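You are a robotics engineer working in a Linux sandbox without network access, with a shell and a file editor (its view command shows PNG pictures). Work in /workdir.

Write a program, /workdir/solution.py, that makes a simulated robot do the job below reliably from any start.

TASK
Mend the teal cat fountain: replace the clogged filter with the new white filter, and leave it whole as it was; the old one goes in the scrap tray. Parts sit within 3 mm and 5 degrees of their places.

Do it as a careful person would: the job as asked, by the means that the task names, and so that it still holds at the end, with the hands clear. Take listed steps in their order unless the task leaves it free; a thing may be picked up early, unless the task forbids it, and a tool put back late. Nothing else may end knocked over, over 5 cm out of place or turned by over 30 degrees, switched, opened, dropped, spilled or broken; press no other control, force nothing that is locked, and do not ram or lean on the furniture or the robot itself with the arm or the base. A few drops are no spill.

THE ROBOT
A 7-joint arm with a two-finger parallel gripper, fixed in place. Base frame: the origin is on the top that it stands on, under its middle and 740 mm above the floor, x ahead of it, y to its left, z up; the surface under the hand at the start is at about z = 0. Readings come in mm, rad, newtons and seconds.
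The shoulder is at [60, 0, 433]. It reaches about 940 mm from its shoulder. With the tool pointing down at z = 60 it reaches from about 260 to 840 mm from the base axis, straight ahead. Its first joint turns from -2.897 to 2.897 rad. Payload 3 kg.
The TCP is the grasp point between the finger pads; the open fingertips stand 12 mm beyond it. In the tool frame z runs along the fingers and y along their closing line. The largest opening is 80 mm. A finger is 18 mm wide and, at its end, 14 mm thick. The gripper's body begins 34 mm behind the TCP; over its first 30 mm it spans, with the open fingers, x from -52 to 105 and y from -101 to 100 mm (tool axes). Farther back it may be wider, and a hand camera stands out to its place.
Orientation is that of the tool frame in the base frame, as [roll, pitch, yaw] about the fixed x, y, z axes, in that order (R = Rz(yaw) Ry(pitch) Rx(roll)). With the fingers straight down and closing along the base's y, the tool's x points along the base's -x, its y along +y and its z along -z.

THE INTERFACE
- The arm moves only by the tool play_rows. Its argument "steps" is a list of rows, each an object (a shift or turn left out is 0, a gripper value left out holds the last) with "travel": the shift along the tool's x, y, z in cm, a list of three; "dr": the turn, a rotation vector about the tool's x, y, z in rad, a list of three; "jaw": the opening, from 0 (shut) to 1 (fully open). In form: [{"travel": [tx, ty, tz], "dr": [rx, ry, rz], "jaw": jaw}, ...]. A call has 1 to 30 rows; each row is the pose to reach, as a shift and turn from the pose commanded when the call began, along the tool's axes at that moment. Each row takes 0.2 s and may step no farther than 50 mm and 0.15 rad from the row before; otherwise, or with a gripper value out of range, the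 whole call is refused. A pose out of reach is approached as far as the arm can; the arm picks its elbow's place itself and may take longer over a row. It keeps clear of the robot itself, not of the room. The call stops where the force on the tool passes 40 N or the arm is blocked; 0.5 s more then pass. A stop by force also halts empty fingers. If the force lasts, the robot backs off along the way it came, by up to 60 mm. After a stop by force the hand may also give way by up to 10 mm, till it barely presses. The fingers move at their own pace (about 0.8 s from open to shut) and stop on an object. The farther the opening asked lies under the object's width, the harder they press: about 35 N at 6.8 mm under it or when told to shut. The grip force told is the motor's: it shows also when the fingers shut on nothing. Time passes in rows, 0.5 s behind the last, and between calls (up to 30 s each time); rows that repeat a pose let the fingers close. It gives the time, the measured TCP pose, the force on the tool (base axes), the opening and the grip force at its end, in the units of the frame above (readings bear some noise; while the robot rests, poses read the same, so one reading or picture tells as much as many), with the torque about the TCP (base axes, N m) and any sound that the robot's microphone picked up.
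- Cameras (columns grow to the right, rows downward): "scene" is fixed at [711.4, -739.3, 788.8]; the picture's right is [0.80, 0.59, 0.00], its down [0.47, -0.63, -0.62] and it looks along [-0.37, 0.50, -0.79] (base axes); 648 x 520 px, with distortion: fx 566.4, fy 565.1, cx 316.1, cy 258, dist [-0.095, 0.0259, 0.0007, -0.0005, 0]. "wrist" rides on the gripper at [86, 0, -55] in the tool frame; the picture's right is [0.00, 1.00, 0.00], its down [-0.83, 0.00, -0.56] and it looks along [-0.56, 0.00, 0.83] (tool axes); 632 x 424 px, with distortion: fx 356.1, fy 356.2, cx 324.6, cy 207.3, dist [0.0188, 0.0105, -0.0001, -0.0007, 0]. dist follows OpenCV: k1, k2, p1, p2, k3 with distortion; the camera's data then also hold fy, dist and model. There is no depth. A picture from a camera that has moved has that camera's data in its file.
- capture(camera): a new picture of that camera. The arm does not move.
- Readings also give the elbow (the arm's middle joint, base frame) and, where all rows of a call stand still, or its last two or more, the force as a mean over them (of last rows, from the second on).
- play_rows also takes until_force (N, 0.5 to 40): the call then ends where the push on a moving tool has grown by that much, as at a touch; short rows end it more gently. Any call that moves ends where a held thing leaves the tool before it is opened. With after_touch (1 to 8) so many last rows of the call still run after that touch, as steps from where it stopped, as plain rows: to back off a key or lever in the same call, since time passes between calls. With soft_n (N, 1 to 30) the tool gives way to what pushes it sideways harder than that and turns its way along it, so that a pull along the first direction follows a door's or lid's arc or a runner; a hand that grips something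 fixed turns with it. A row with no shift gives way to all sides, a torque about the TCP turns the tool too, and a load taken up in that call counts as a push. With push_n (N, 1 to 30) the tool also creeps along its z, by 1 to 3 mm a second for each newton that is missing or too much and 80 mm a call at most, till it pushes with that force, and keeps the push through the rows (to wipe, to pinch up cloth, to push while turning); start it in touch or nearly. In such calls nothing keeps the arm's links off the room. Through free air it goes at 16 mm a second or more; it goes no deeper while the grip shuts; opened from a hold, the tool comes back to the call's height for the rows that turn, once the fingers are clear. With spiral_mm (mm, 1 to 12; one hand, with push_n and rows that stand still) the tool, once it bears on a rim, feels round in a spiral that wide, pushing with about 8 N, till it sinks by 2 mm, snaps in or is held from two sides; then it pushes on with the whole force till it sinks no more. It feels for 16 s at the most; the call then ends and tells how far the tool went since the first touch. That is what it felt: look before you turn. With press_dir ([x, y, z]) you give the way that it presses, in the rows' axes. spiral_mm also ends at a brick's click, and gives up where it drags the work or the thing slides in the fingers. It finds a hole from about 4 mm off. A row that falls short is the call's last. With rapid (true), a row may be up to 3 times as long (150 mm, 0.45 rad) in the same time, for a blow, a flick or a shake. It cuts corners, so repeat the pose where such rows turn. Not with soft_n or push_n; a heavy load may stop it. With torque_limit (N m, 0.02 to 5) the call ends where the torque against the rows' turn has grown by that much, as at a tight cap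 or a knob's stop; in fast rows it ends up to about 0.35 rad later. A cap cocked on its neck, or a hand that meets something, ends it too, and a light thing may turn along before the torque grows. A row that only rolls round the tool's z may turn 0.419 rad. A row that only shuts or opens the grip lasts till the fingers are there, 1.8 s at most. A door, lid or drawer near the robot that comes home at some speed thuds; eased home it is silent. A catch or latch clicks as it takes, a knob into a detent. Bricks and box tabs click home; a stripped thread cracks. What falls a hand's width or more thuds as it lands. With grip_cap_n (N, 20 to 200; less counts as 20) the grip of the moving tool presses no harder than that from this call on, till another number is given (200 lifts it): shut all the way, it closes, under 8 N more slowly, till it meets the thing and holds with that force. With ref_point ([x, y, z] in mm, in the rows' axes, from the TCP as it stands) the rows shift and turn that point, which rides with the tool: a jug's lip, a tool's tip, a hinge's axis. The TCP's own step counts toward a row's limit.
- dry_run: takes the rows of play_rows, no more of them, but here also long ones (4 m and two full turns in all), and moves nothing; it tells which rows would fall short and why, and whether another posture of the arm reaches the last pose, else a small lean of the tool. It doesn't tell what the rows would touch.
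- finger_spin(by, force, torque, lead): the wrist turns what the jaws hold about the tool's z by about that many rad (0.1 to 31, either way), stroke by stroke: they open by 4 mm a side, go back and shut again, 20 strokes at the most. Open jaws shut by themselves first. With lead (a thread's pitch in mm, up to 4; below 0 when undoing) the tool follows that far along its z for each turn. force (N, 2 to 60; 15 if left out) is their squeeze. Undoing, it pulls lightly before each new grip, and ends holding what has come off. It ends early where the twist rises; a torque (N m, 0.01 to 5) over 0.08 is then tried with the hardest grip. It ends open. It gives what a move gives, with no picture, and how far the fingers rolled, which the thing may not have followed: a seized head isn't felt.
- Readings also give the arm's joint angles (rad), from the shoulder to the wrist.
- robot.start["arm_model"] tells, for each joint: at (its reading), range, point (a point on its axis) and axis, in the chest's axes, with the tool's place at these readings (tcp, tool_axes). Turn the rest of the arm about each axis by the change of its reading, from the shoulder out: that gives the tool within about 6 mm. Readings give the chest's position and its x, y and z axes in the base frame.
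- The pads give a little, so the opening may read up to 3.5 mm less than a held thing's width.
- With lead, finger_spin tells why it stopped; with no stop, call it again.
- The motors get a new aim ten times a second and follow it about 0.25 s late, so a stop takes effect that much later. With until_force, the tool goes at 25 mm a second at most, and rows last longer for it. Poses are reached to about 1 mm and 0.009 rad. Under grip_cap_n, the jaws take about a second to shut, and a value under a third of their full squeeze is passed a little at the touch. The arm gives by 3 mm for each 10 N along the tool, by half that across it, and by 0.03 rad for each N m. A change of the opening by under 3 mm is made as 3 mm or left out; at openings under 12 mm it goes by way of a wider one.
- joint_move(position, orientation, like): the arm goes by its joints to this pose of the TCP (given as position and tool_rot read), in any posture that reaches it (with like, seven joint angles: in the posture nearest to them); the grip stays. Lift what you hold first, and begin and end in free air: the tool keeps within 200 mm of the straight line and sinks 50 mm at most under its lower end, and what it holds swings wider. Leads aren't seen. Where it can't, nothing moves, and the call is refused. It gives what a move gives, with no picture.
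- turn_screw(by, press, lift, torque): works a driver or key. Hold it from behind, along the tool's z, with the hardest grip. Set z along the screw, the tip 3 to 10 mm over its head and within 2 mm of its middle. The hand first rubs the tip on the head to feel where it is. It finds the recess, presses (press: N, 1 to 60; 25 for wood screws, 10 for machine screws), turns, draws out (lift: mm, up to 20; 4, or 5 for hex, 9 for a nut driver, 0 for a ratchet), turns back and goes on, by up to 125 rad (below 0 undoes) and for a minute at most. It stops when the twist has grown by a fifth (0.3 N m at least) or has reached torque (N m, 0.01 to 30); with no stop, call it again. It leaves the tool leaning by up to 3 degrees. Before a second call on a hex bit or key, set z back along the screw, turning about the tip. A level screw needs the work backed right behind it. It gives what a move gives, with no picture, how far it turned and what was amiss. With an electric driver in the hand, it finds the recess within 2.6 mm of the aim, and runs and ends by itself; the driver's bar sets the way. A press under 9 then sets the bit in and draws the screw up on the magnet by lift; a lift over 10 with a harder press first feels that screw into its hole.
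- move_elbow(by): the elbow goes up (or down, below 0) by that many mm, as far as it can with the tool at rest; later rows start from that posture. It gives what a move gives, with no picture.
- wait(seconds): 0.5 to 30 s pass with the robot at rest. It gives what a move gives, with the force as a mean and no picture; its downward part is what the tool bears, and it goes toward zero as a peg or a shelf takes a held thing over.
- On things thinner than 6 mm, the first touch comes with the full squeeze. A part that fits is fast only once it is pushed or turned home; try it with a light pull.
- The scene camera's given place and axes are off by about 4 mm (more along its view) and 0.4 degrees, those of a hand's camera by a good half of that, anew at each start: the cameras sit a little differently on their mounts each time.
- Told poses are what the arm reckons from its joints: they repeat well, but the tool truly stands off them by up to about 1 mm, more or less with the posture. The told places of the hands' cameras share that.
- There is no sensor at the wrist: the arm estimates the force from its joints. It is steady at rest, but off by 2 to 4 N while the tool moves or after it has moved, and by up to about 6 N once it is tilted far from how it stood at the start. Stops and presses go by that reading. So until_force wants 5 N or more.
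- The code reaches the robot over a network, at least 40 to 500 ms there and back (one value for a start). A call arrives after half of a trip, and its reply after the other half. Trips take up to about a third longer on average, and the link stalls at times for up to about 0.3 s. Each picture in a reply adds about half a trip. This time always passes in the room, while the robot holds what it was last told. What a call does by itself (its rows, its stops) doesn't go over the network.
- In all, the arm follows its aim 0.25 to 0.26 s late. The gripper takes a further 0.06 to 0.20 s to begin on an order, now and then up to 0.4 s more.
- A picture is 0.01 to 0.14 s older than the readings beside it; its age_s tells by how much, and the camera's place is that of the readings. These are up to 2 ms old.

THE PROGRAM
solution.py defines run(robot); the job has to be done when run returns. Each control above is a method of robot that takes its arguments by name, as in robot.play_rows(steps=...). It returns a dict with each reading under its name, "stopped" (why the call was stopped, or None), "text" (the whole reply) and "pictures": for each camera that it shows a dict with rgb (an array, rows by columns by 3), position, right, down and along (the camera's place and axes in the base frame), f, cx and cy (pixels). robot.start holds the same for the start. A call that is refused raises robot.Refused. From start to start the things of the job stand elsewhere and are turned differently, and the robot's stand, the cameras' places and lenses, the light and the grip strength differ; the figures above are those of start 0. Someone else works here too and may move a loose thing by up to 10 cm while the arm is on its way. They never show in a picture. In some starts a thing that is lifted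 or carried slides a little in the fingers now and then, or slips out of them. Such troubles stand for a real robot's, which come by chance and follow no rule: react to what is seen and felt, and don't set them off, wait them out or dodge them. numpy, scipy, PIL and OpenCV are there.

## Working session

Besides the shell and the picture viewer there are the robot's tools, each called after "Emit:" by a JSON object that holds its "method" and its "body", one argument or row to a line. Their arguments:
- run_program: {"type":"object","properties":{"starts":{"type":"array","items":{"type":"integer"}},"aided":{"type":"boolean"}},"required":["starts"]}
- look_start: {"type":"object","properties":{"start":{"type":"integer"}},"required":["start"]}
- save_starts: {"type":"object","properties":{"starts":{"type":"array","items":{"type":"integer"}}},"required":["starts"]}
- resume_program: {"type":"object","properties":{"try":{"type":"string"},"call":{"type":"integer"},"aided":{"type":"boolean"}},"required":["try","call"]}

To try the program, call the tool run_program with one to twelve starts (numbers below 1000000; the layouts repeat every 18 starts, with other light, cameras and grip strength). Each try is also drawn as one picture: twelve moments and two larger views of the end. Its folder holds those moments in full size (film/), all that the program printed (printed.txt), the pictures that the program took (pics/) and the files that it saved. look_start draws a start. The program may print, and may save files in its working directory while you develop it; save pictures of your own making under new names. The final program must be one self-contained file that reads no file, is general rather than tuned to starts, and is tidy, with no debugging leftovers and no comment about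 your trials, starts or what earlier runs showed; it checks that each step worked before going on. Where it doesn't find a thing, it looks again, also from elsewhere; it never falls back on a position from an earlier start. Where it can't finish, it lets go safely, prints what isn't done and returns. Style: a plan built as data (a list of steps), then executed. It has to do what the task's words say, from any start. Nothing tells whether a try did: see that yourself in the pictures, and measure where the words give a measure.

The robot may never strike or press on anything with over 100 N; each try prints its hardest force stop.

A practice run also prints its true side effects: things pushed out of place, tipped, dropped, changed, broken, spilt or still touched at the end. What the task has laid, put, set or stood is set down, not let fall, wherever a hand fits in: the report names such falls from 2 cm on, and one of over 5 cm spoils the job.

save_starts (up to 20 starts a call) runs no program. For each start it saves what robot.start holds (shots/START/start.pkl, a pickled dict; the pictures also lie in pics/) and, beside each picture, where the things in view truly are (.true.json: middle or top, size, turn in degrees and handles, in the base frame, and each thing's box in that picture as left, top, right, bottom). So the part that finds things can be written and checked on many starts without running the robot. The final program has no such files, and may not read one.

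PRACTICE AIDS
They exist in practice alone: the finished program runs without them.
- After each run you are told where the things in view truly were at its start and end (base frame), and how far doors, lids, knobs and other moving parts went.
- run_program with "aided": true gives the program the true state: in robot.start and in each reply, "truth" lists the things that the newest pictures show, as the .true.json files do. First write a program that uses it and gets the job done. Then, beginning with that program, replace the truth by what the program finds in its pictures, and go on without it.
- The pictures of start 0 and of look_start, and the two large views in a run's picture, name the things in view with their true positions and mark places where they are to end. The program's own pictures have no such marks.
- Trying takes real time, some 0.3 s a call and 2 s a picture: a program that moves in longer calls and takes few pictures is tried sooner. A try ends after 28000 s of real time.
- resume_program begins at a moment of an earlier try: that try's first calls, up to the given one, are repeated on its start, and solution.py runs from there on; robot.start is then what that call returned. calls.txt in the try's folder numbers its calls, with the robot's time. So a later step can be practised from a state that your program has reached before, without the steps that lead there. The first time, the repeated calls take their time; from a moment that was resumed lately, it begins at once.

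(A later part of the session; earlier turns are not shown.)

View /workdir/pics/leaf17.png

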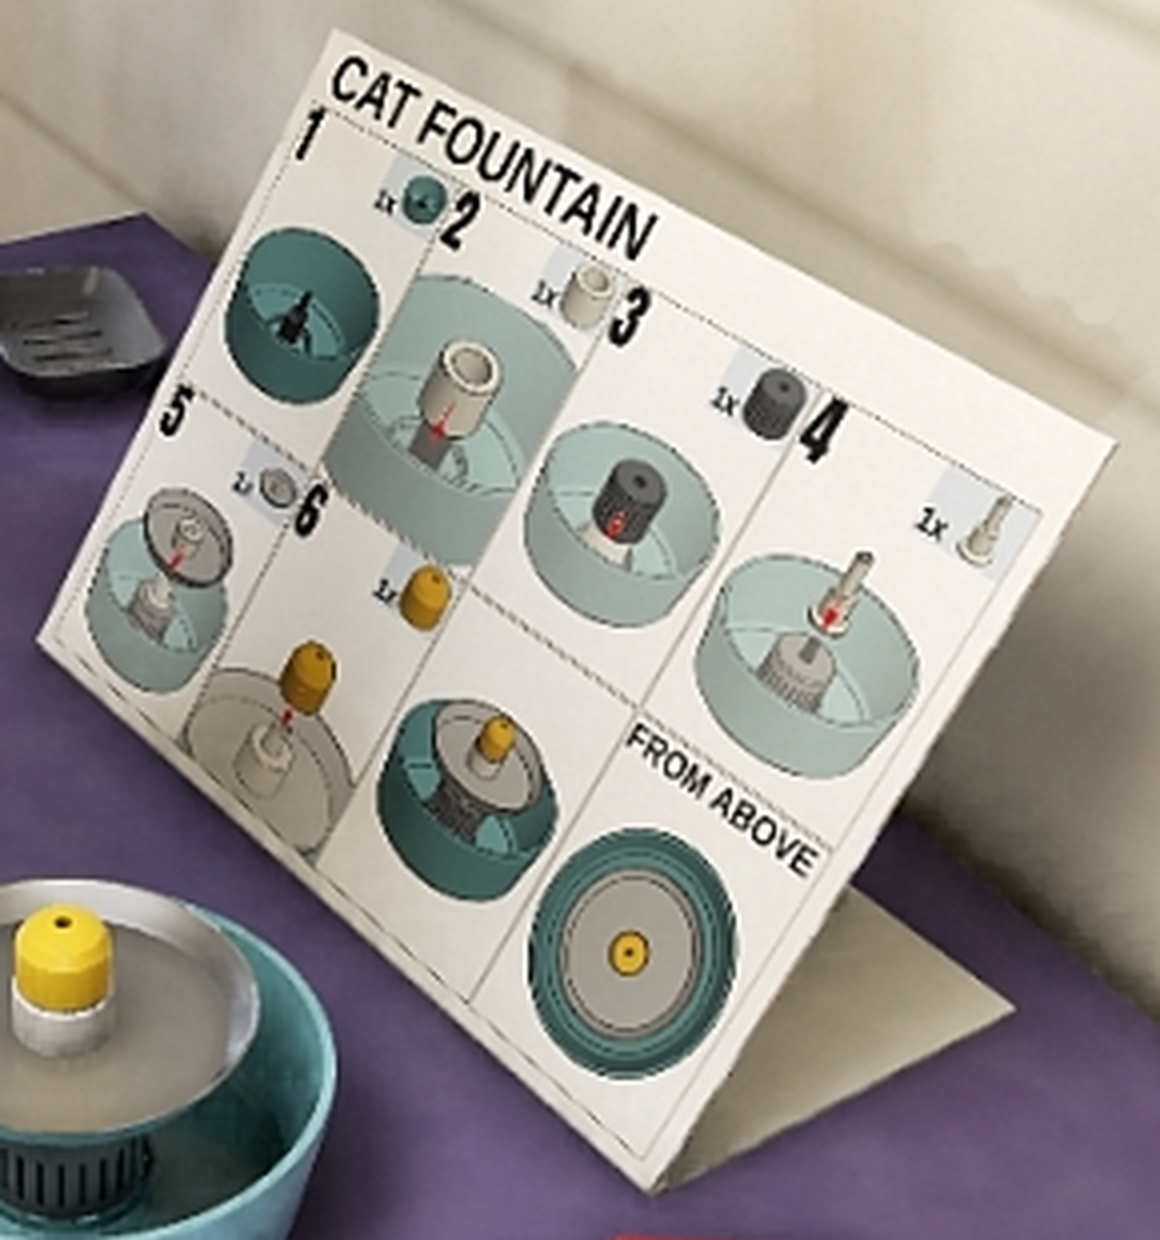

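View /workdir/pics/w0.png

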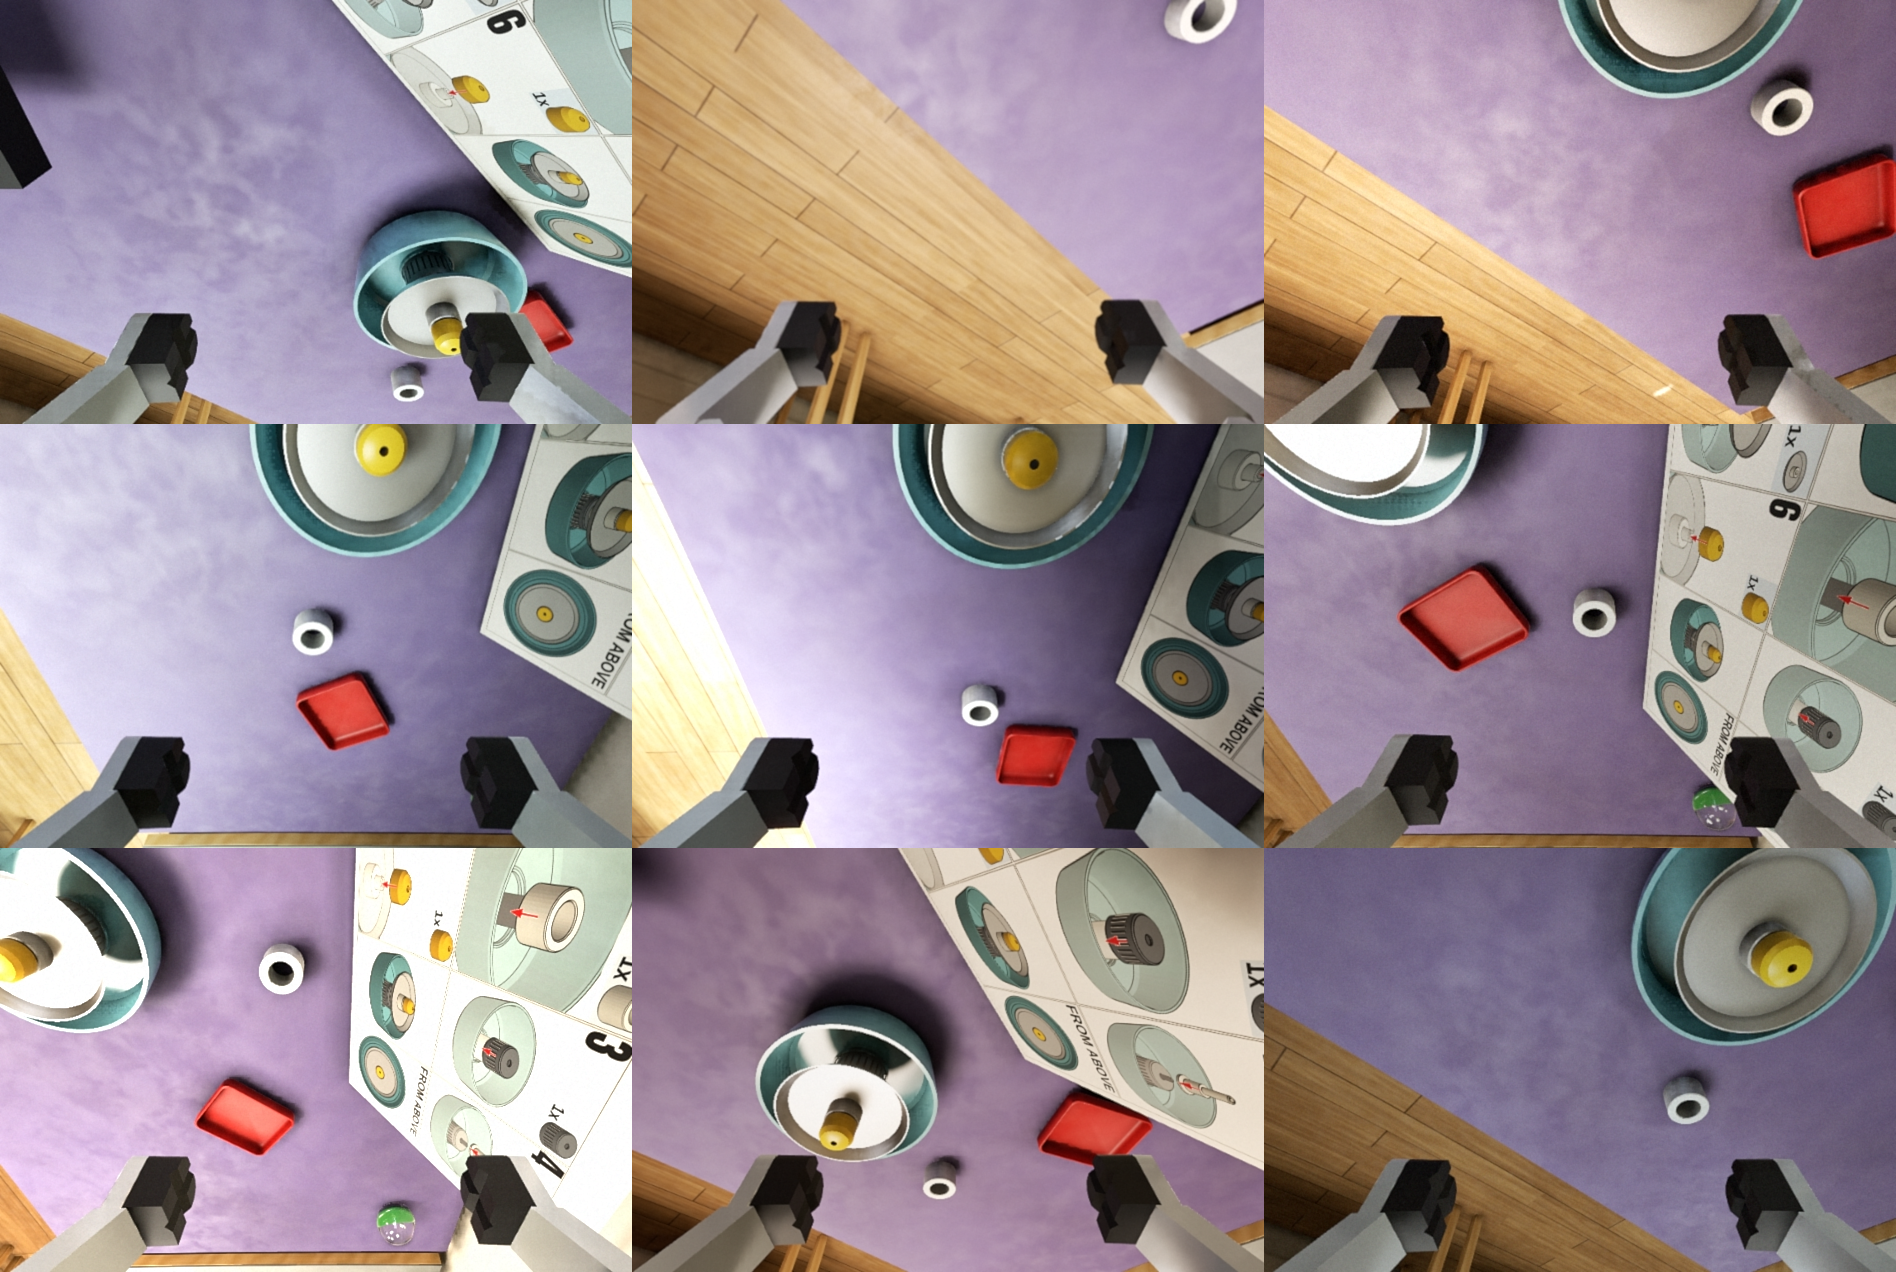

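```bash
mkdir -p /workdir/dev; cd /workdir; cat > dev/lib0.py <<'EOF'
import numpy as np, cv2, pickle, time
from scipy.spatial.transform import Rotation as Rot

def down(yaw):
    """tool pointing down, camera looking along the heading yaw"""
    c, s = np.cos(yaw), np.sin(yaw)
    return np.array([[-c, -s, 0], [-s, c, 0], [0, 0, -1.0]])

class Arm:
    def __init__(self, robot):
        self.robot = robot; self.r = robot.start; self.log = []; self.n = 0
    @property
    def p(self): return np.array(self.r['position'], float)
    @property
    def R(self): return Rot.from_euler('xyz', self.r['tool_rot']).as_matrix()
    def show(self, tag):
        r = self.r
        print(tag, 't', r['time'], 'p', r['position'], 'rot', r['tool_rot'], 'F', r['ft_force'], 'T', r['ft_torque'], 'w', r['width'], 'g', r['grip_force'], 'stop', r['stopped'], list(r.get('pictures', {})))
    def go(self, p=None, R=None, jaw=None, step=40., hold=1, tag='', **kw):
        p0, R0 = self.p, self.R
        p = p0 if p is None else np.array(p, float); R = R0 if R is None else R
        d = R0.T @ (p - p0); w = Rot.from_matrix(R0.T @ R).as_rotvec()
        n = int(min(30 - hold, max(1, np.ceil(np.linalg.norm(d) / step), np.ceil(np.linalg.norm(w) / 0.14))))
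        rows = [dict(travel=list(d * k / n / 10), dr=list(w * k / n)) for k in range(1, n + 1)]
        rows += [dict(rows[-1]) for _ in range(hold)]
        if jaw is not None: rows[0]['jaw'] = jaw
        self.r = self.robot.play_rows(steps=rows, **kw)
        self.show(tag + ' ->' + str(np.round(p, 1)))
        return self.r
    def grip(self, mm, **kw):
        self.r = self.robot.play_rows(steps=[dict(jaw=mm / 80.)] * 3, **kw)
        self.show('grip %.0f' % mm)
    def shot(self, name, cam='wrist'):
        r = self.robot.capture(camera=cam)
        d = dict(r['pictures'][cam]); d['truth'] = r.get('truth'); d['tcp'] = self.p; d['R'] = self.R; d['width'] = self.r['width']; d['name'] = name
        pickle.dump(d, open('%03d_%s.pkl' % (self.n, name), 'wb')); self.n += 1
        return r
def truth(r, name):
    t = r['truth']
    if isinstance(t, dict): t = t['things']
    for x in t:
        if x['name'] == name: return x
EOF
cat > dev/e1.py <<'EOF'
def run(robot):
    a = Arm(robot)
    print(robot.start.keys()); print(robot.start['truth'])
    c = np.array(truth(robot.start, 'cat fountain basin')['centre'][:2])
    R = down(0.)
    a.go([*c, 220], R); print(a.r['text']); print(a.r.keys())
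    a.go([*c, 180], R); r = a.shot('top180'); print(r['text']); print(r.keys())
    a.go([*c, 150], R); a.shot('top150')
    a.go([*c, 112], R, step=15); a.go([*c, 112], R); a.shot('at_spout')
    a.grip(0); a.shot('spout_held')
    for z in (114, 117, 121, 126, 135, 160):
        a.go([*c, z], R, step=3, hold=3)
    r = a.shot('spout_up'); print(r['truth'])
    a.shot('scene', 'scene')
    s = np.array([420., -60.])
    a.go([*s, 160], R); a.go([*s, 25], R); a.go([*s, 5], R, step=2, until_force=6); a.grip(60); a.go([*s, 70], R); r = a.shot('spout_parked'); print(r['truth'])
    a.go([*s, 170], R); a.go([*c, 170], R); a.shot('nospout')
    a.go([c[0] - 70, c[1], 130], R); a.shot('nospout_side')
    a.go([*c, 130], R);  a.shot('nospout130')
EOF
cat dev/lib0.py dev/e1.py > solution.py
```

```text
(no output)
```

Emit:
{"method": "run_program", "body": {
  "starts": [5],
  "aided": true
}}

```text
start 5: the program ran to its end; ended at 33 s after 31 calls; force stops 1, the hardest at 40 N; side effects: none; picture: runs/002_start5/film.png
truly, at the start (base frame, mm): cat fountain basin middle [423.0, 129.0, 32.0], turned -3.0 degrees; white filter middle [631.0, 78.0, 16.0], turned -102.0 degrees; drinking dish middle [423.0, 129.0, 85.0], turned -3.0 degrees; pump cover middle [423.0, 129.0, 27.0], turned -3.0 degrees; riser pipe middle [423.0, 129.0, 78.0], turned -3.0 degrees; fountain spout middle [423.0, 129.0, 109.0], turned -3.0 degrees; scrap top [776.0, 119.0, 4.0], turned 26.0 degrees; leaflet middle [426.0, 373.0, 133.0], turned 2.0 degrees; scrap tray middle [776.0, 119.0, 11.0], turned 26.0 degrees
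truly, at the end (base frame, mm): cat fountain basin middle [423.0, 133.0, 32.0], turned -3.0 degrees; white filter middle [631.0, 78.0, 16.0], turned -102.0 degrees; drinking dish middle [423.0, 134.0, 85.0], turned -3.0 degrees; pump cover middle [423.0, 133.0, 27.0], turned -3.0 degrees; riser pipe middle [423.0, 133.0, 78.0], turned -3.0 degrees; fountain spout middle [421.0, -61.0, 12.0], turned -4.0 degrees; scrap top [776.0, 119.0, 4.0], turned 26.0 degrees; leaflet middle [426.0, 373.0, 133.0], turned 2.0 degrees; scrap tray middle [776.0, 119.0, 11.0], turned 26.0 degrees
 38.7 stop None []
 ->[420. -60.  25.] t 22.4 p [420.5, -59.9, 24.4] rot [3.136, 0.003, 3.138] F [-1.3, 2.4, -0.2] T [-0.11, -0.13, 0.08] w 30.9 g 38.9 stop None []
 ->[420. -60.   5.] t 23.8 p [420.4, -60.8, 20.8] rot [3.133, 0.002, 3.131] F [-3.0, 0.3, 0.3] T [-0.06, -0.3, 0.16] w 30.9 g 38.9 stop stopped in row 4: the force on the tool passed its limit at 40 N (the readings are from after the stop); the commanded pose is now the measured one []
grip 60 t 25.4 p [420.4, -61.0, 20.8] rot [3.133, 0.002, 3.131] F [-3.0, 0.6, 0.3] T [-0.11, -0.27, 0.13] w 59.7 g 0.2 stop None []
 ->[420. -60.  70.] t 26.6 p [419.9, -60.1, 70.0] rot [-3.141, -0.002, 3.14] F [-3.0, 0.7, -0.5] T [-0.19, -0.32, -0.11] w 59.7 g 0.1 stop None []
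[{'name': 'cat fountain basin', 'centre': [423.0, 133.0, 32.0], 'size': [184.0, 184.0, 63.0], 'yaw': -3.0, 'tilt': 0, 'foot_top_z': [0.0, 63.0]}, {'name': 'white filter', 'centre': [631.0, 78.0, 16.0], 'size': [45.0, 45.0, 32.0], 'yaw': -102.0, 'tilt': 0, 'foot_top_z': [0.0, 32.0]}, {'name': 'drinking dish', 'centre': [423.0, 134.0, 85.0], 'size': [129.0, 129.0, 20.0], 'yaw': -3.0, 'tilt': 0, 'foot_top_z': [75.0, 95.0]}, {'name': 'pump cover', 'centre': [423.0, 133.0, 27.0], 'size': [56.0, 56.0, 39.0], 'yaw': -3.0, 'tilt': 0, 'foot_top_z': [7.0, 46.0]}, {'name': 'riser pipe', 'centre': [423.0, 133.0, 78.0], 'size': [35.0, 35.0, 62.0], 'yaw': -3.0, 'tilt': 0, 'foot_top_z': [47.0, 109.0]}, {'name': 'fountain spout', 'centre': [421.0, -61.0, 12.0], 'size': [32.0, 32.0, 24.0], 'yaw': -4.0, 'tilt': 0, 'foot_top_z': [0.0, 24.0]}, {'name': 'scrap', 'top': [776.0, 119.0, 4.0], 'size': [114.0, 94.0], 'yaw': 26.0}, {'name': 'scrap tray', 'centre': [776.0, 119.0, 11.0], 'size': [120.0, 100.0, 22.0], 'yaw': 26.0, 'tilt': 0, 'foot_top_z': [0.0, 22.0]}, {'name': 'leaflet', 'centre': [426.0, 373.0, 133.0], 'size': [420.0, 193.0, 265.0], 'yaw': 2.0, 'tilt': 0, 'foot_top_z': [0.0, 265.0]}]
 ->[420. -60. 170.] t 28.1 p [419.6, -60.5, 169.3] rot [3.141, 0.0, -3.134] F [-2.2, -0.4, -1.8] T [0.01, -0.2, 0.07] w 59.7 g 0.1 stop None []
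 ->[423. 129. 170.] t 30.1 p [423.7, 130.1, 169.8] rot [-3.138, 0.0, 3.136] F [-1.6, 0.9, -1.6] T [-0.22, -0.31, 0.08] w 59.7 g 0.2 stop None []
 ->[353. 129. 130.] t 31.6 p [353.1, 127.8, 130.0] rot [3.136, 0.003, -3.14] F [-3.0, 0.2, 0.3] T [0.15, -0.3, 0.17] w 59.7 g 0.1 stop None []
 ->[423. 129. 130.] t 32.9 p [423.4, 129.3, 130.6] rot [-3.138, 0.0, -3.14] F [-2.6, 0.4, -1.1] T [-0.15, -0.37, 0.13] w 59.7 g 0.2 stop None []
```

```bash
cd /workdir; ls -R runs/002_start5 | head -60; cut -c1-330 runs/002_start5/printed.txt | head -52; cat runs/002_start5/calls.txt | head -8 | cut -c1-200
```

```text
runs/002_start5:
000_top180.pkl
001_top150.pkl
002_at_spout.pkl
003_spout_held.pkl
004_spout_up.pkl
005_scene.pkl
006_spout_parked.pkl
007_nospout.pkl
008_nospout_side.pkl
009_nospout130.pkl
calls.txt
film
film.png
pics
printed.txt
solution.py

runs/002_start5/film:
00_0s.png
01_5s.png
02_5s.png
03_11s.png
04_19s.png
05_19s.png
06_19s.png
07_19s.png
08_24s.png
09_30s.png
10_30s.png
11_33s.png

runs/002_start5/pics:
000_scene.json
000_scene.png
000_wrist.json
000_wrist.png
003_wrist.json
003_wrist.png
005_wrist.json
005_wrist.png
009_wrist.json
009_wrist.png
011_wrist.json
011_wrist.png
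020_wrist.json
020_wrist.png
021_scene.json
021_scene.png
028_wrist.json
028_wrist.png
032_wrist.json
032_wrist.png
034_wrist.json
034_wrist.png
036_wrist.json
036_wrist.png
dict_keys(['stopped', 'text', 'time', 'position', 'tool_rot', 'ft_force', 'ft_torque', 'width', 'grip_force', 'joint angles', 'elbow', 'chest position', 'chest axes', 'truth', 'pictures', 'arm_model'])
[{'name': 'cat fountain basin', 'centre': [423.0, 129.0, 32.0], 'size': [184.0, 184.0, 63.0], 'yaw': -3.0, 'tilt': 0, 'foot_top_z': [0.0, 63.0]}, {'name': 'white filter', 'centre': [631.0, 78.0, 16.0], 'size': [45.0, 45.0, 32.0], 'yaw': -102.0, 'tilt': 0, 'foot_top_z': [0.0, 32.0]}, {'name': 'drinking dish', 'centre': [423.0, 12
 ->[423. 129. 220.] t 1.4 p [422.5, 129.1, 220.3] rot [-3.141, 0.0, -3.14] F [-2.0, 0.4, -0.8] T [0.05, -0.16, -0.05] w 80.1 g 0.2 stop None []
time: 1.4
position: [422.5, 129.1, 220.3]
tool_rot: [-3.141, 0.0, -3.14]
ft_force: [-2.0, 0.4, -0.8]
ft_torque: [0.05, -0.16, -0.05]
width: 80.1
grip_force: 0.2
joint angles: [0.227, -0.026, 0.117, 2.777, 0.007, 0.389, 0.337]
elbow: [130.0, 25.9, 750.9]
joints allow a turn about the tool's z of: [1.745, -3.84]
chest position: [0.1, -0.1, 433.1]
chest axes: [[1.0, 0.0, 0.0], [0.0, 1.0, 0.0], [0.0, 0.0, 1.0]]
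dict_keys(['stopped', 'text', 'time', 'position', 'tool_rot', 'ft_force', 'ft_torque', 'width', 'grip_force', 'joint angles', 'elbow', "joints allow a turn about the tool's z of", 'chest position', 'chest axes', 'truth', 'pictures'])
 ->[423. 129. 180.] t 2.6 p [423.2, 128.5, 179.7] rot [-3.141, 0.0, -3.142] F [-2.1, 1.4, 0.6] T [0.07, -0.18, 0.19] w 80.1 g 0.1 stop None []
taken
dict_keys(['stopped', 'text', 'taken', 'truth', 'pictures'])
 ->[423. 129. 150.] t 3.6 p [423.1, 129.4, 150.1] rot [-3.141, 0.0, -3.142] F [-1.1, 1.1, 0.7] T [-0.08, -0.02, 0.14] w 80.1 g 0.0 stop None []
 ->[423. 129. 112.] t 5.1 p [423.0, 129.2, 112.0] rot [-3.141, 0.0, -3.142] F [-1.6, 0.8, 1.1] T [-0.02, -0.37, 0.08] w 80.1 g 0.1 stop None []
 ->[423. 129. 112.] t 6.1 p [423.0, 129.1, 112.1] rot [-3.141, 0.0, -3.142] F [-1.5, 0.7, 1.0] T [-0.02, -0.36, 0.1] w 80.1 g 0.1 stop None []
grip 0 t 7.8 p [423.0, 129.1, 112.1] rot [-3.141, 0.0, -3.142] F [-1.5, 0.7, 1.1] T [-0.02, -0.36, 0.09] w 30.9 g 38.7 stop None []
 ->[423. 129. 114.] t 9.3 p [423.1, 128.9, 114.1] rot [-3.141, 0.0, -3.142] F [0.0, 1.7, -0.8] T [-0.1, -0.01, -0.04] w 30.9 g 38.2 stop None []
 ->[423. 129. 117.] t 10.7 p [423.0, 129.0, 116.5] rot [-3.141, 0.0, -3.142] F [-0.9, 1.2, -1.5] T [0.01, -0.14, 0.02] w 30.9 g 39.0 stop None []
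 ->[423. 129. 121.] t 12.2 p [423.2, 128.6, 121.2] rot [-3.141, 0.0, -3.142] F [-1.8, 1.0, -1.0] T [-0.04, -0.15, -0.03] w 30.9 g 38.9 stop None []
 ->[423. 129. 126.] t 13.8 p [423.0, 128.5, 126.2] rot [-3.141, 0.0, -3.142] F [-2.0, 0.8, -1.4] T [-0.06, -0.29, 0.05] w 30.9 g 39.1 stop None []
 ->[423. 129. 135.] t 15.6 p [422.9, 129.8, 134.9] rot [-3.141, 0.0, -3.142] F [-2.9, 0.9, -1.8] T [-0.08, -0.23, -0.05] w 30.9 g 38.7 stop None []
 ->[423. 129. 160.] t 18.6 p [422.4, 128.4, 159.8] rot [-3.141, 0.0, -3.142] F [-2.3, 0.3, -1.7] T [0.07, -0.24, 0.01] w 30.9 g 39.1 stop None []
[{'name': 'cat fountain basin', 'centre': [423.0, 129.0, 32.0], 'size': [184.0, 184.0, 63.0], 'yaw': -3.0, 'tilt': 0, 'foot_top_z': [0.0, 63.0]}, {'name': 'white filter', 'centre': [631.0, 78.0, 16.0], 'size': [45.0, 45.0, 32.0], 'yaw': -102.0, 'tilt': 0, 'foot_top_z': [0.0, 32.0]}, {'name': 'drinking dish', 'centre': [423.0, 12
 ->[420. -60. 160.] t 20.7 p [420.7, -60.1, 159.3] rot [3.136, 0.0, -3.137] F [-1.9, -0.8, -0.5] T [0.05, -0.06, 0.02] w 30.9 g 38.7 stop None []
 ->[420. -60.  25.] t 22.4 p [420.5, -59.9, 24.4] rot [3.136, 0.003, 3.138] F [-1.3, 2.4, -0.2] T [-0.11, -0.13, 0.08] w 30.9 g 38.9 stop None []
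 ->[420. -60.   5.] t 23.8 p [420.4, -60.8, 20.8] rot [3.133, 0.002, 3.131] F [-3.0, 0.3, 0.3] T [-0.06, -0.3, 0.16] w 30.9 g 38.9 stop stopped in row 4: the force on the tool passed its limit at 40 N (the readings are from after the stop); the commanded pose is now the measured one []
grip 60 t 25.4 p [420.4, -61.0, 20.8] rot [3.133, 0.002, 3.131] F [-3.0, 0.6, 0.3] T [-0.11, -0.27, 0.13] w 59.7 g 0.2 stop None []
 ->[420. -60.  70.] t 26.6 p [419.9, -60.1, 70.0] rot [-3.141, -0.002, 3.14] F [-3.0, 0.7, -0.5] T [-0.19, -0.32, -0.11] w 59.7 g 0.1 stop None []
[{'name': 'cat fountain basin', 'centre': [423.0, 133.0, 32.0], 'size': [184.0, 184.0, 63.0], 'yaw': -3.0, 'tilt': 0, 'foot_top_z': [0.0, 63.0]}, {'name': 'white filter', 'centre': [631.0, 78.0, 16.0], 'size': [45.0, 45.0, 32.0], 'yaw': -102.0, 'tilt': 0, 'foot_top_z': [0.0, 32.0]}, {'name': 'drinking dish', 'centre': [423.0, 13
 ->[420. -60. 170.] t 28.1 p [419.6, -60.5, 169.3] rot [3.141, 0.0, -3.134] F [-2.2, -0.4, -1.8] T [0.01, -0.2, 0.07] w 59.7 g 0.1 stop None []
 ->[423. 129. 170.] t 30.1 p [423.7, 130.1, 169.8] rot [-3.138, 0.0, 3.136] F [-1.6, 0.9, -1.6] T [-0.22, -0.31, 0.08] w 59.7 g 0.2 stop None []
 ->[353. 129. 130.] t 31.6 p [353.1, 127.8, 130.0] rot [3.136, 0.003, -3.14] F [-3.0, 0.2, 0.3] T [0.15, -0.3, 0.17] w 59.7 g 0.1 stop None []
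 ->[423. 129. 130.] t 32.9 p [423.4, 129.3, 130.6] rot [-3.138, 0.0, -3.14] F [-2.6, 0.4, -1.1] T [-0.15, -0.37, 0.13] w 59.7 g 0.2 stop None []
1 1.4 s play_rows
2 2.6 s play_rows
3 2.6 s capture
4 3.6 s play_rows
5 3.7 s capture
6 5.1 s play_rows
7 6.1 s play_rows
8 6.2 s capture
```

```bash
cd /workdir; cat > dev/mont.py <<'EOF'
import sys, pickle, glob, numpy as np, cv2
def mont(files, out, cols=3, scale=1.0, crop=None):
    ims=[]
    for f in files:
        if f.endswith('.pkl'): im=pickle.load(open(f,'rb'))['rgb'][:,:,::-1].copy()
        else: im=cv2.imread(f)
        if crop: im=im[crop[1]:crop[3],crop[0]:crop[2]]
        im=cv2.resize(im,None,fx=scale,fy=scale,interpolation=cv2.INTER_CUBIC if scale>1 else cv2.INTER_AREA)
        cv2.putText(im,'/'.join(f.split('/')[-2:])[-34:-4],(4,14),0,0.45,(0,255,255),1)
        ims.append(im)
    h=max(i.shape[0] for i in ims); w=max(i.shape[1] for i in ims)
    rows=(len(ims)+cols-1)//cols
    W=np.zeros((rows*h,cols*w,3),np.uint8)
    for k,i in enumerate(ims): W[k//cols*h:k//cols*h+i.shape[0],k%cols*w:k%cols*w+i.shape[1]]=i
    cv2.imwrite(out,W)
if __name__=='__main__':
    import argparse
    ap=argparse.ArgumentParser(); ap.add_argument('out'); ap.add_argument('files',nargs='+'); ap.add_argument('-c',type=int,default=3); ap.add_argument('-s',type=float,default=1); ap.add_argument('-k',type=int,nargs=4)
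    a=ap.parse_args(); mont(a.files,a.out,a.c,a.s,a.k)
EOF
python3 dev/mont.py pics/a.png runs/002_start5/00[0-46-9]*.pkl
```

```text
(no output)
```

View /workdir/pics/a.png

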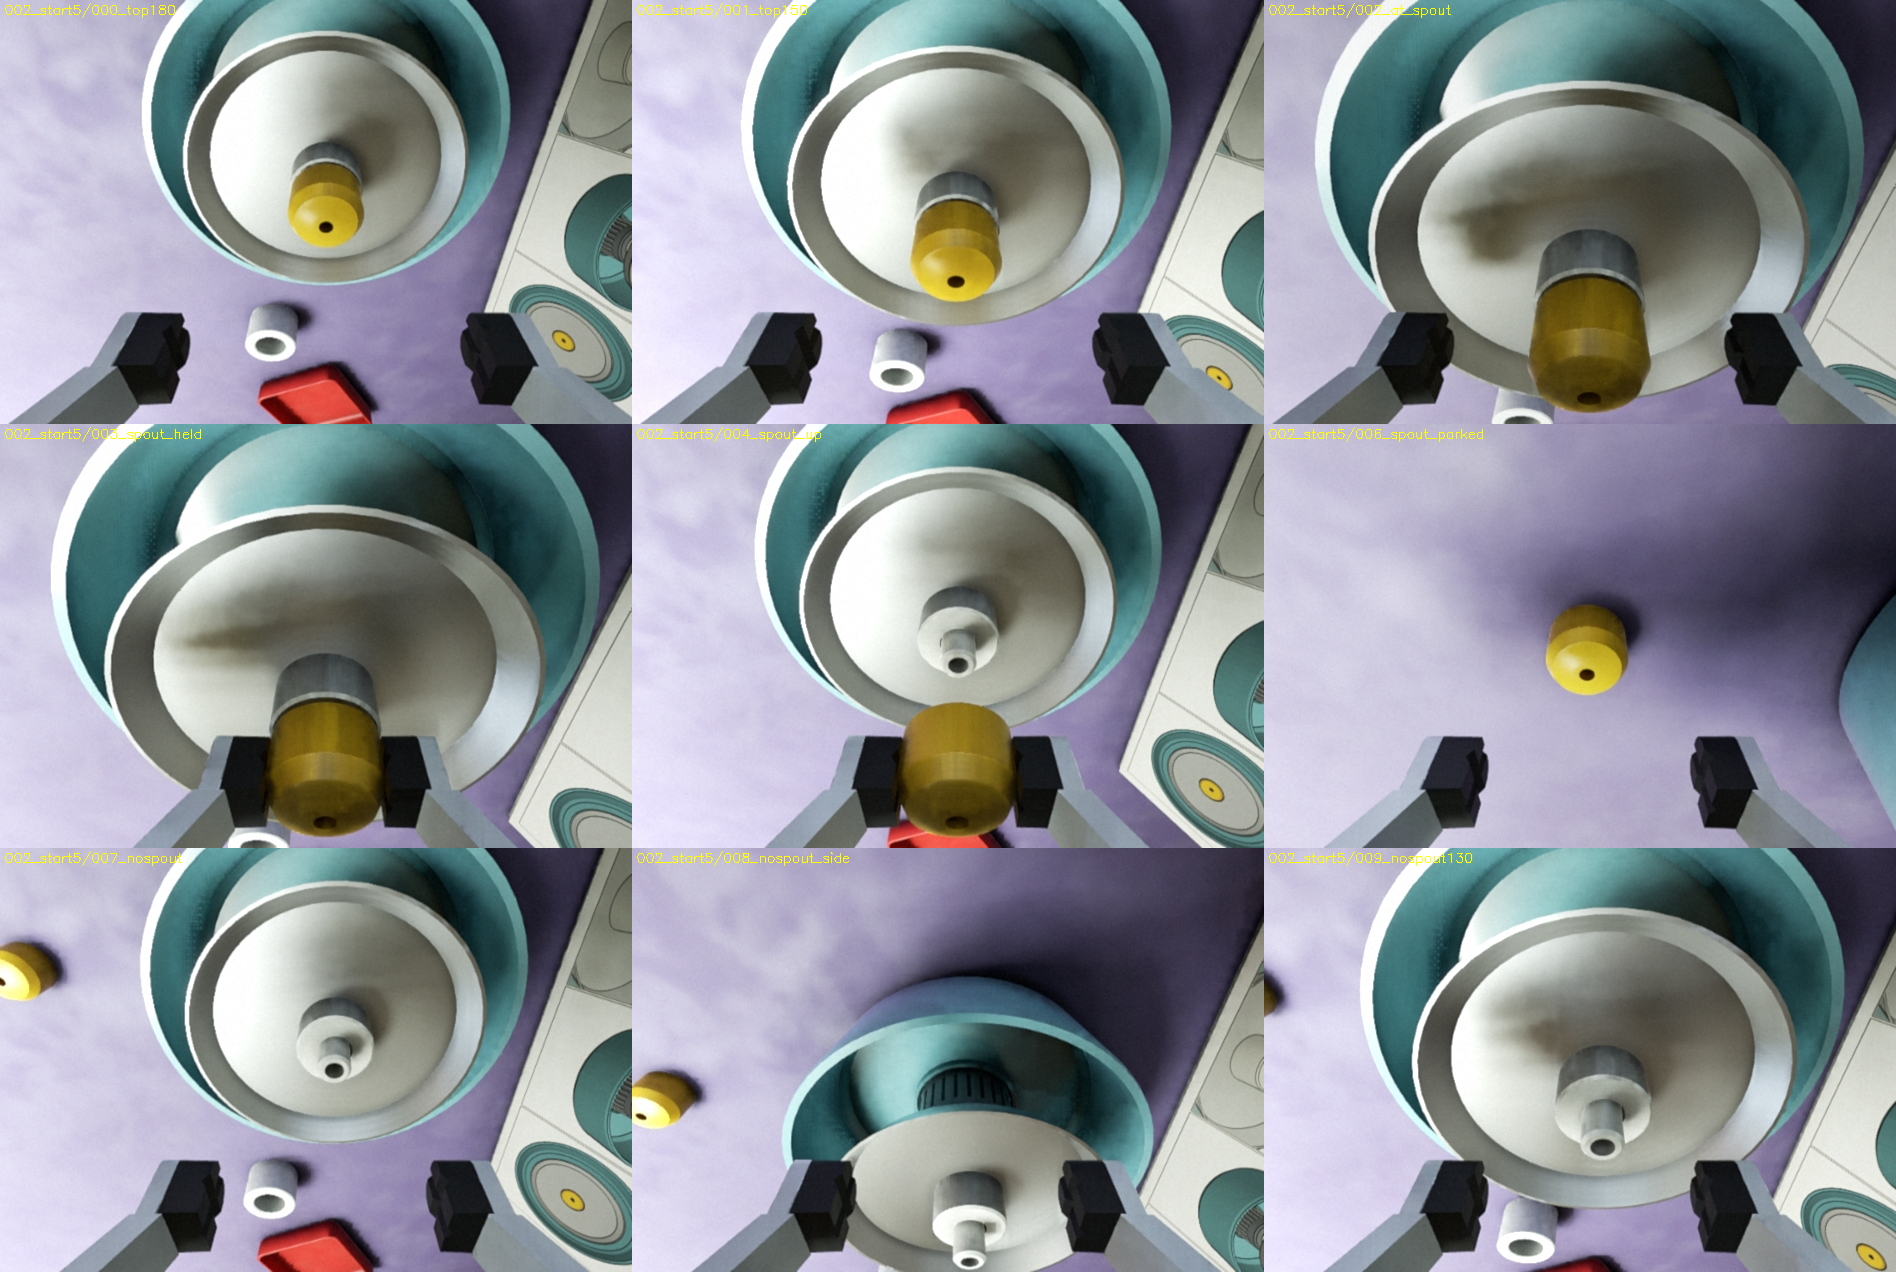

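```bash
cd /workdir; cat > dev/e2.py <<'EOF'
def tr(r, names):
    for t in r['truth']:
        if any(n in t['name'] for n in names): print('    ', t)
def run(robot):
    a = Arm(robot)
    c = np.array(truth(robot.start, 'cat fountain basin')['centre'][:2])
    wf = np.array(truth(robot.start, 'white filter')['centre'][:2])
    tray = np.array(truth(robot.start, 'scrap tray')['centre'][:2])
    R = down(0.)
    def at(xy, z, **kw):
        a.go([*xy, z], R, **kw)
    def exact(xy, z, **kw):
        at(xy, z, **kw); at(xy, z)
    parts = [('spout', 112, 97, (380, -120)), ('dish', 93, 75, (520, -130)), ('riser', 88, 47, (680, -130)), ('cover', 40, 7, (300, -200)), ('clog', 36, 7, tray)]
    for name, zg, zf, s in parts:
        s = np.array(s, float)
        at(a.p[:2], 190); exact(c, 190, jaw=1.); a.shot('pre190_' + name)
        exact(c, zg + 45); a.shot('pre45_' + name)
        exact(c, zg, step=15); a.shot('at_' + name)
        a.grip(0); a.shot('held_' + name)
        at(c, zg + 4, step=2); at(c, zg + 10, step=3); at(c, zg + 40, step=8); r = a.shot('lift_' + name); tr(r, [name])
        at(c, 190); at(s, 190); a.shot('air_' + name)
        z = zg - zf + (4 if name == 'clog' else 0)
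        at(s, z + 8); a.shot('low_' + name); at(s, z - 6, step=2, until_force=6); a.grip(75); a.shot('set_' + name)
        exact(s, z + 45); r = a.shot('parked45_' + name); tr(r, [name])
        exact(s, 130); r = a.shot('parked130_' + name)
        exact(s - [90, 0], 90) if name in ('spout', 'dish', 'riser') else None; r = a.shot('parkedside_' + name)
    at(a.p[:2], 190); exact(c, 190, jaw=1.); a.shot('empty190')
    exact(c, 100); a.shot('empty100'); exact(c, 60); a.shot('empty60')
    exact(c, 120); exact(c - [80, 0], 110); a.shot('emptyside')
    a.shot('scene', 'scene')
EOF
cat dev/lib0.py dev/e2.py > solution.py
```

```text
(no output)
```

Emit:
{"method": "run_program", "body": {
  "starts": [5],
  "aided": true
}}

```text
start 5: the program ran to its end; ended at 160 s after 177 calls; force stops 0; side effects: cf filter old was dropped, not set down; picture: runs/003_start5/film.png
truly, at the start (base frame, mm): cat fountain basin middle [423.0, 129.0, 32.0], turned -3.0 degrees; white filter middle [631.0, 78.0, 16.0], turned -102.0 degrees; drinking dish middle [423.0, 129.0, 85.0], turned -3.0 degrees; pump cover middle [423.0, 129.0, 27.0], turned -3.0 degrees; riser pipe middle [423.0, 129.0, 78.0], turned -3.0 degrees; fountain spout middle [423.0, 129.0, 109.0], turned -3.0 degrees; scrap top [776.0, 119.0, 4.0], turned 26.0 degrees; leaflet middle [426.0, 373.0, 133.0], turned 2.0 degrees; scrap tray middle [776.0, 119.0, 11.0], turned 26.0 degrees
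truly, at the end (base frame, mm): cat fountain basin middle [423.0, 129.0, 32.0], turned -3.0 degrees; white filter middle [631.0, 78.0, 16.0], turned -102.0 degrees; drinking dish middle [520.0, -129.0, 10.0], turned -3.0 degrees; pump cover middle [301.0, -200.0, 20.0], turned -4.0 degrees; riser pipe middle [576.0, 102.0, 13.0], turned -37.0 degrees; fountain spout middle [380.0, -120.0, 12.0], turned -3.0 degrees; clogged filter middle [479.0, 127.0, 23.0], turned -4.0 degrees; scrap top [776.0, 119.0, 4.0], turned 26.0 degrees; leaflet middle [426.0, 373.0, 133.0], turned 2.0 degrees; scrap tray middle [776.0, 119.0, 11.0], turned 26.0 degrees
.3 g 39.2 stop None []
grip 75 t 143.8 p [484.8, 126.4, 166.2] rot [3.133, 0.024, 3.136] F [-2.9, 0.9, 0.1] T [-0.12, -0.17, 0.21] w 75.3 g 0.0 stop None []
 ->[776. 119.  78.] t 144.7 p [493.1, 125.9, 162.3] rot [3.137, 0.031, 3.136] F [-2.2, 0.8, -1.4] T [-0.16, -0.31, 0.03] w 75.3 g 0.0 stop None []
 ->[776. 119.  78.] t 145.5 p [503.5, 125.0, 157.2] rot [3.133, 0.042, 3.136] F [-1.3, 1.0, -0.1] T [-0.12, -0.07, 0.13] w 75.3 g 0.1 stop None []
     {'name': 'clogged filter', 'centre': [479.0, 127.0, 23.0], 'size': [45.0, 45.0, 32.0], 'yaw': -4.0, 'tilt': 0, 'foot_top_z': [7.0, 39.0]}
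 ->[776. 119. 130.] t 146.3 p [511.7, 124.3, 154.9] rot [3.128, 0.054, 3.136] F [-3.3, 2.4, -1.5] T [-0.21, -0.29, 0.16] w 75.3 g 0.0 stop None []
 ->[776. 119. 130.] t 147.1 p [519.7, 124.1, 153.4] rot [3.128, 0.054, 3.136] F [-2.9, -0.1, -1.6] T [0.08, -0.18, 0.12] w 75.3 g 0.0 stop None []
 ->[519.7 124.1 190. ] t 148.1 p [518.8, 124.3, 155.7] rot [3.128, 0.054, 3.136] F [-2.1, 0.3, -1.7] T [-0.01, -0.14, 0.13] w 75.3 g 0.0 stop None []
 ->[423. 129. 190.] t 149.5 p [422.9, 128.6, 189.4] rot [3.142, 0.005, -3.14] F [-2.3, -0.3, 0.2] T [0.26, -0.3, 0.03] w 80.1 g 0.1 stop None []
 ->[423. 129. 190.] t 150.4 p [423.0, 128.2, 190.1] rot [3.142, 0.003, -3.14] F [-2.8, -0.5, 0.6] T [0.22, -0.27, 0.07] w 80.1 g 0.0 stop None []
 ->[423. 129. 100.] t 151.9 p [422.8, 129.1, 99.8] rot [-3.142, 0.002, -3.14] F [0.3, 0.2, -0.2] T [-0.09, -0.02, 0.19] w 80.1 g 0.1 stop None []
 ->[423. 129. 100.] t 152.9 p [422.8, 129.0, 99.7] rot [-3.142, 0.002, -3.14] F [-0.1, 0.4, -0.2] T [-0.1, -0.06, 0.16] w 80.1 g 0.0 stop None []
 ->[423. 129.  60.] t 154.0 p [422.9, 129.5, 60.0] rot [3.14, -0.005, 3.14] F [-2.0, 0.4, -1.2] T [-0.03, -0.15, 0.19] w 80.1 g 0.0 stop None []
 ->[423. 129.  60.] t 155.0 p [423.1, 129.6, 60.3] rot [-3.141, -0.003, 3.14] F [-2.1, 0.3, -1.2] T [-0.01, -0.15, 0.19] w 80.1 g 0.0 stop None []
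 ->[423. 129. 120.] t 156.3 p [423.0, 127.9, 120.4] rot [-3.138, 0.004, 3.14] F [-2.5, 0.7, -1.0] T [0.03, -0.19, 0.01] w 80.1 g 0.1 stop None []
 ->[423. 129. 120.] t 157.2 p [423.1, 129.5, 119.7] rot [3.136, -0.002, -3.141] F [-1.4, 1.7, 0.3] T [-0.01, -0.26, 0.0] w 80.1 g 0.1 stop None []
 ->[343. 129. 110.] t 158.6 p [342.5, 129.1, 109.7] rot [3.141, -0.002, 3.14] F [-0.9, 1.6, -0.8] T [-0.11, -0.03, 0.23] w 80.1 g 0.1 stop None []
 ->[343. 129. 110.] t 159.6 p [342.7, 128.8, 110.0] rot [3.141, -0.002, 3.14] F [-0.7, 1.9, -0.6] T [-0.16, -0.04, 0.21] w 80.1 g 0.1 stop None []
```

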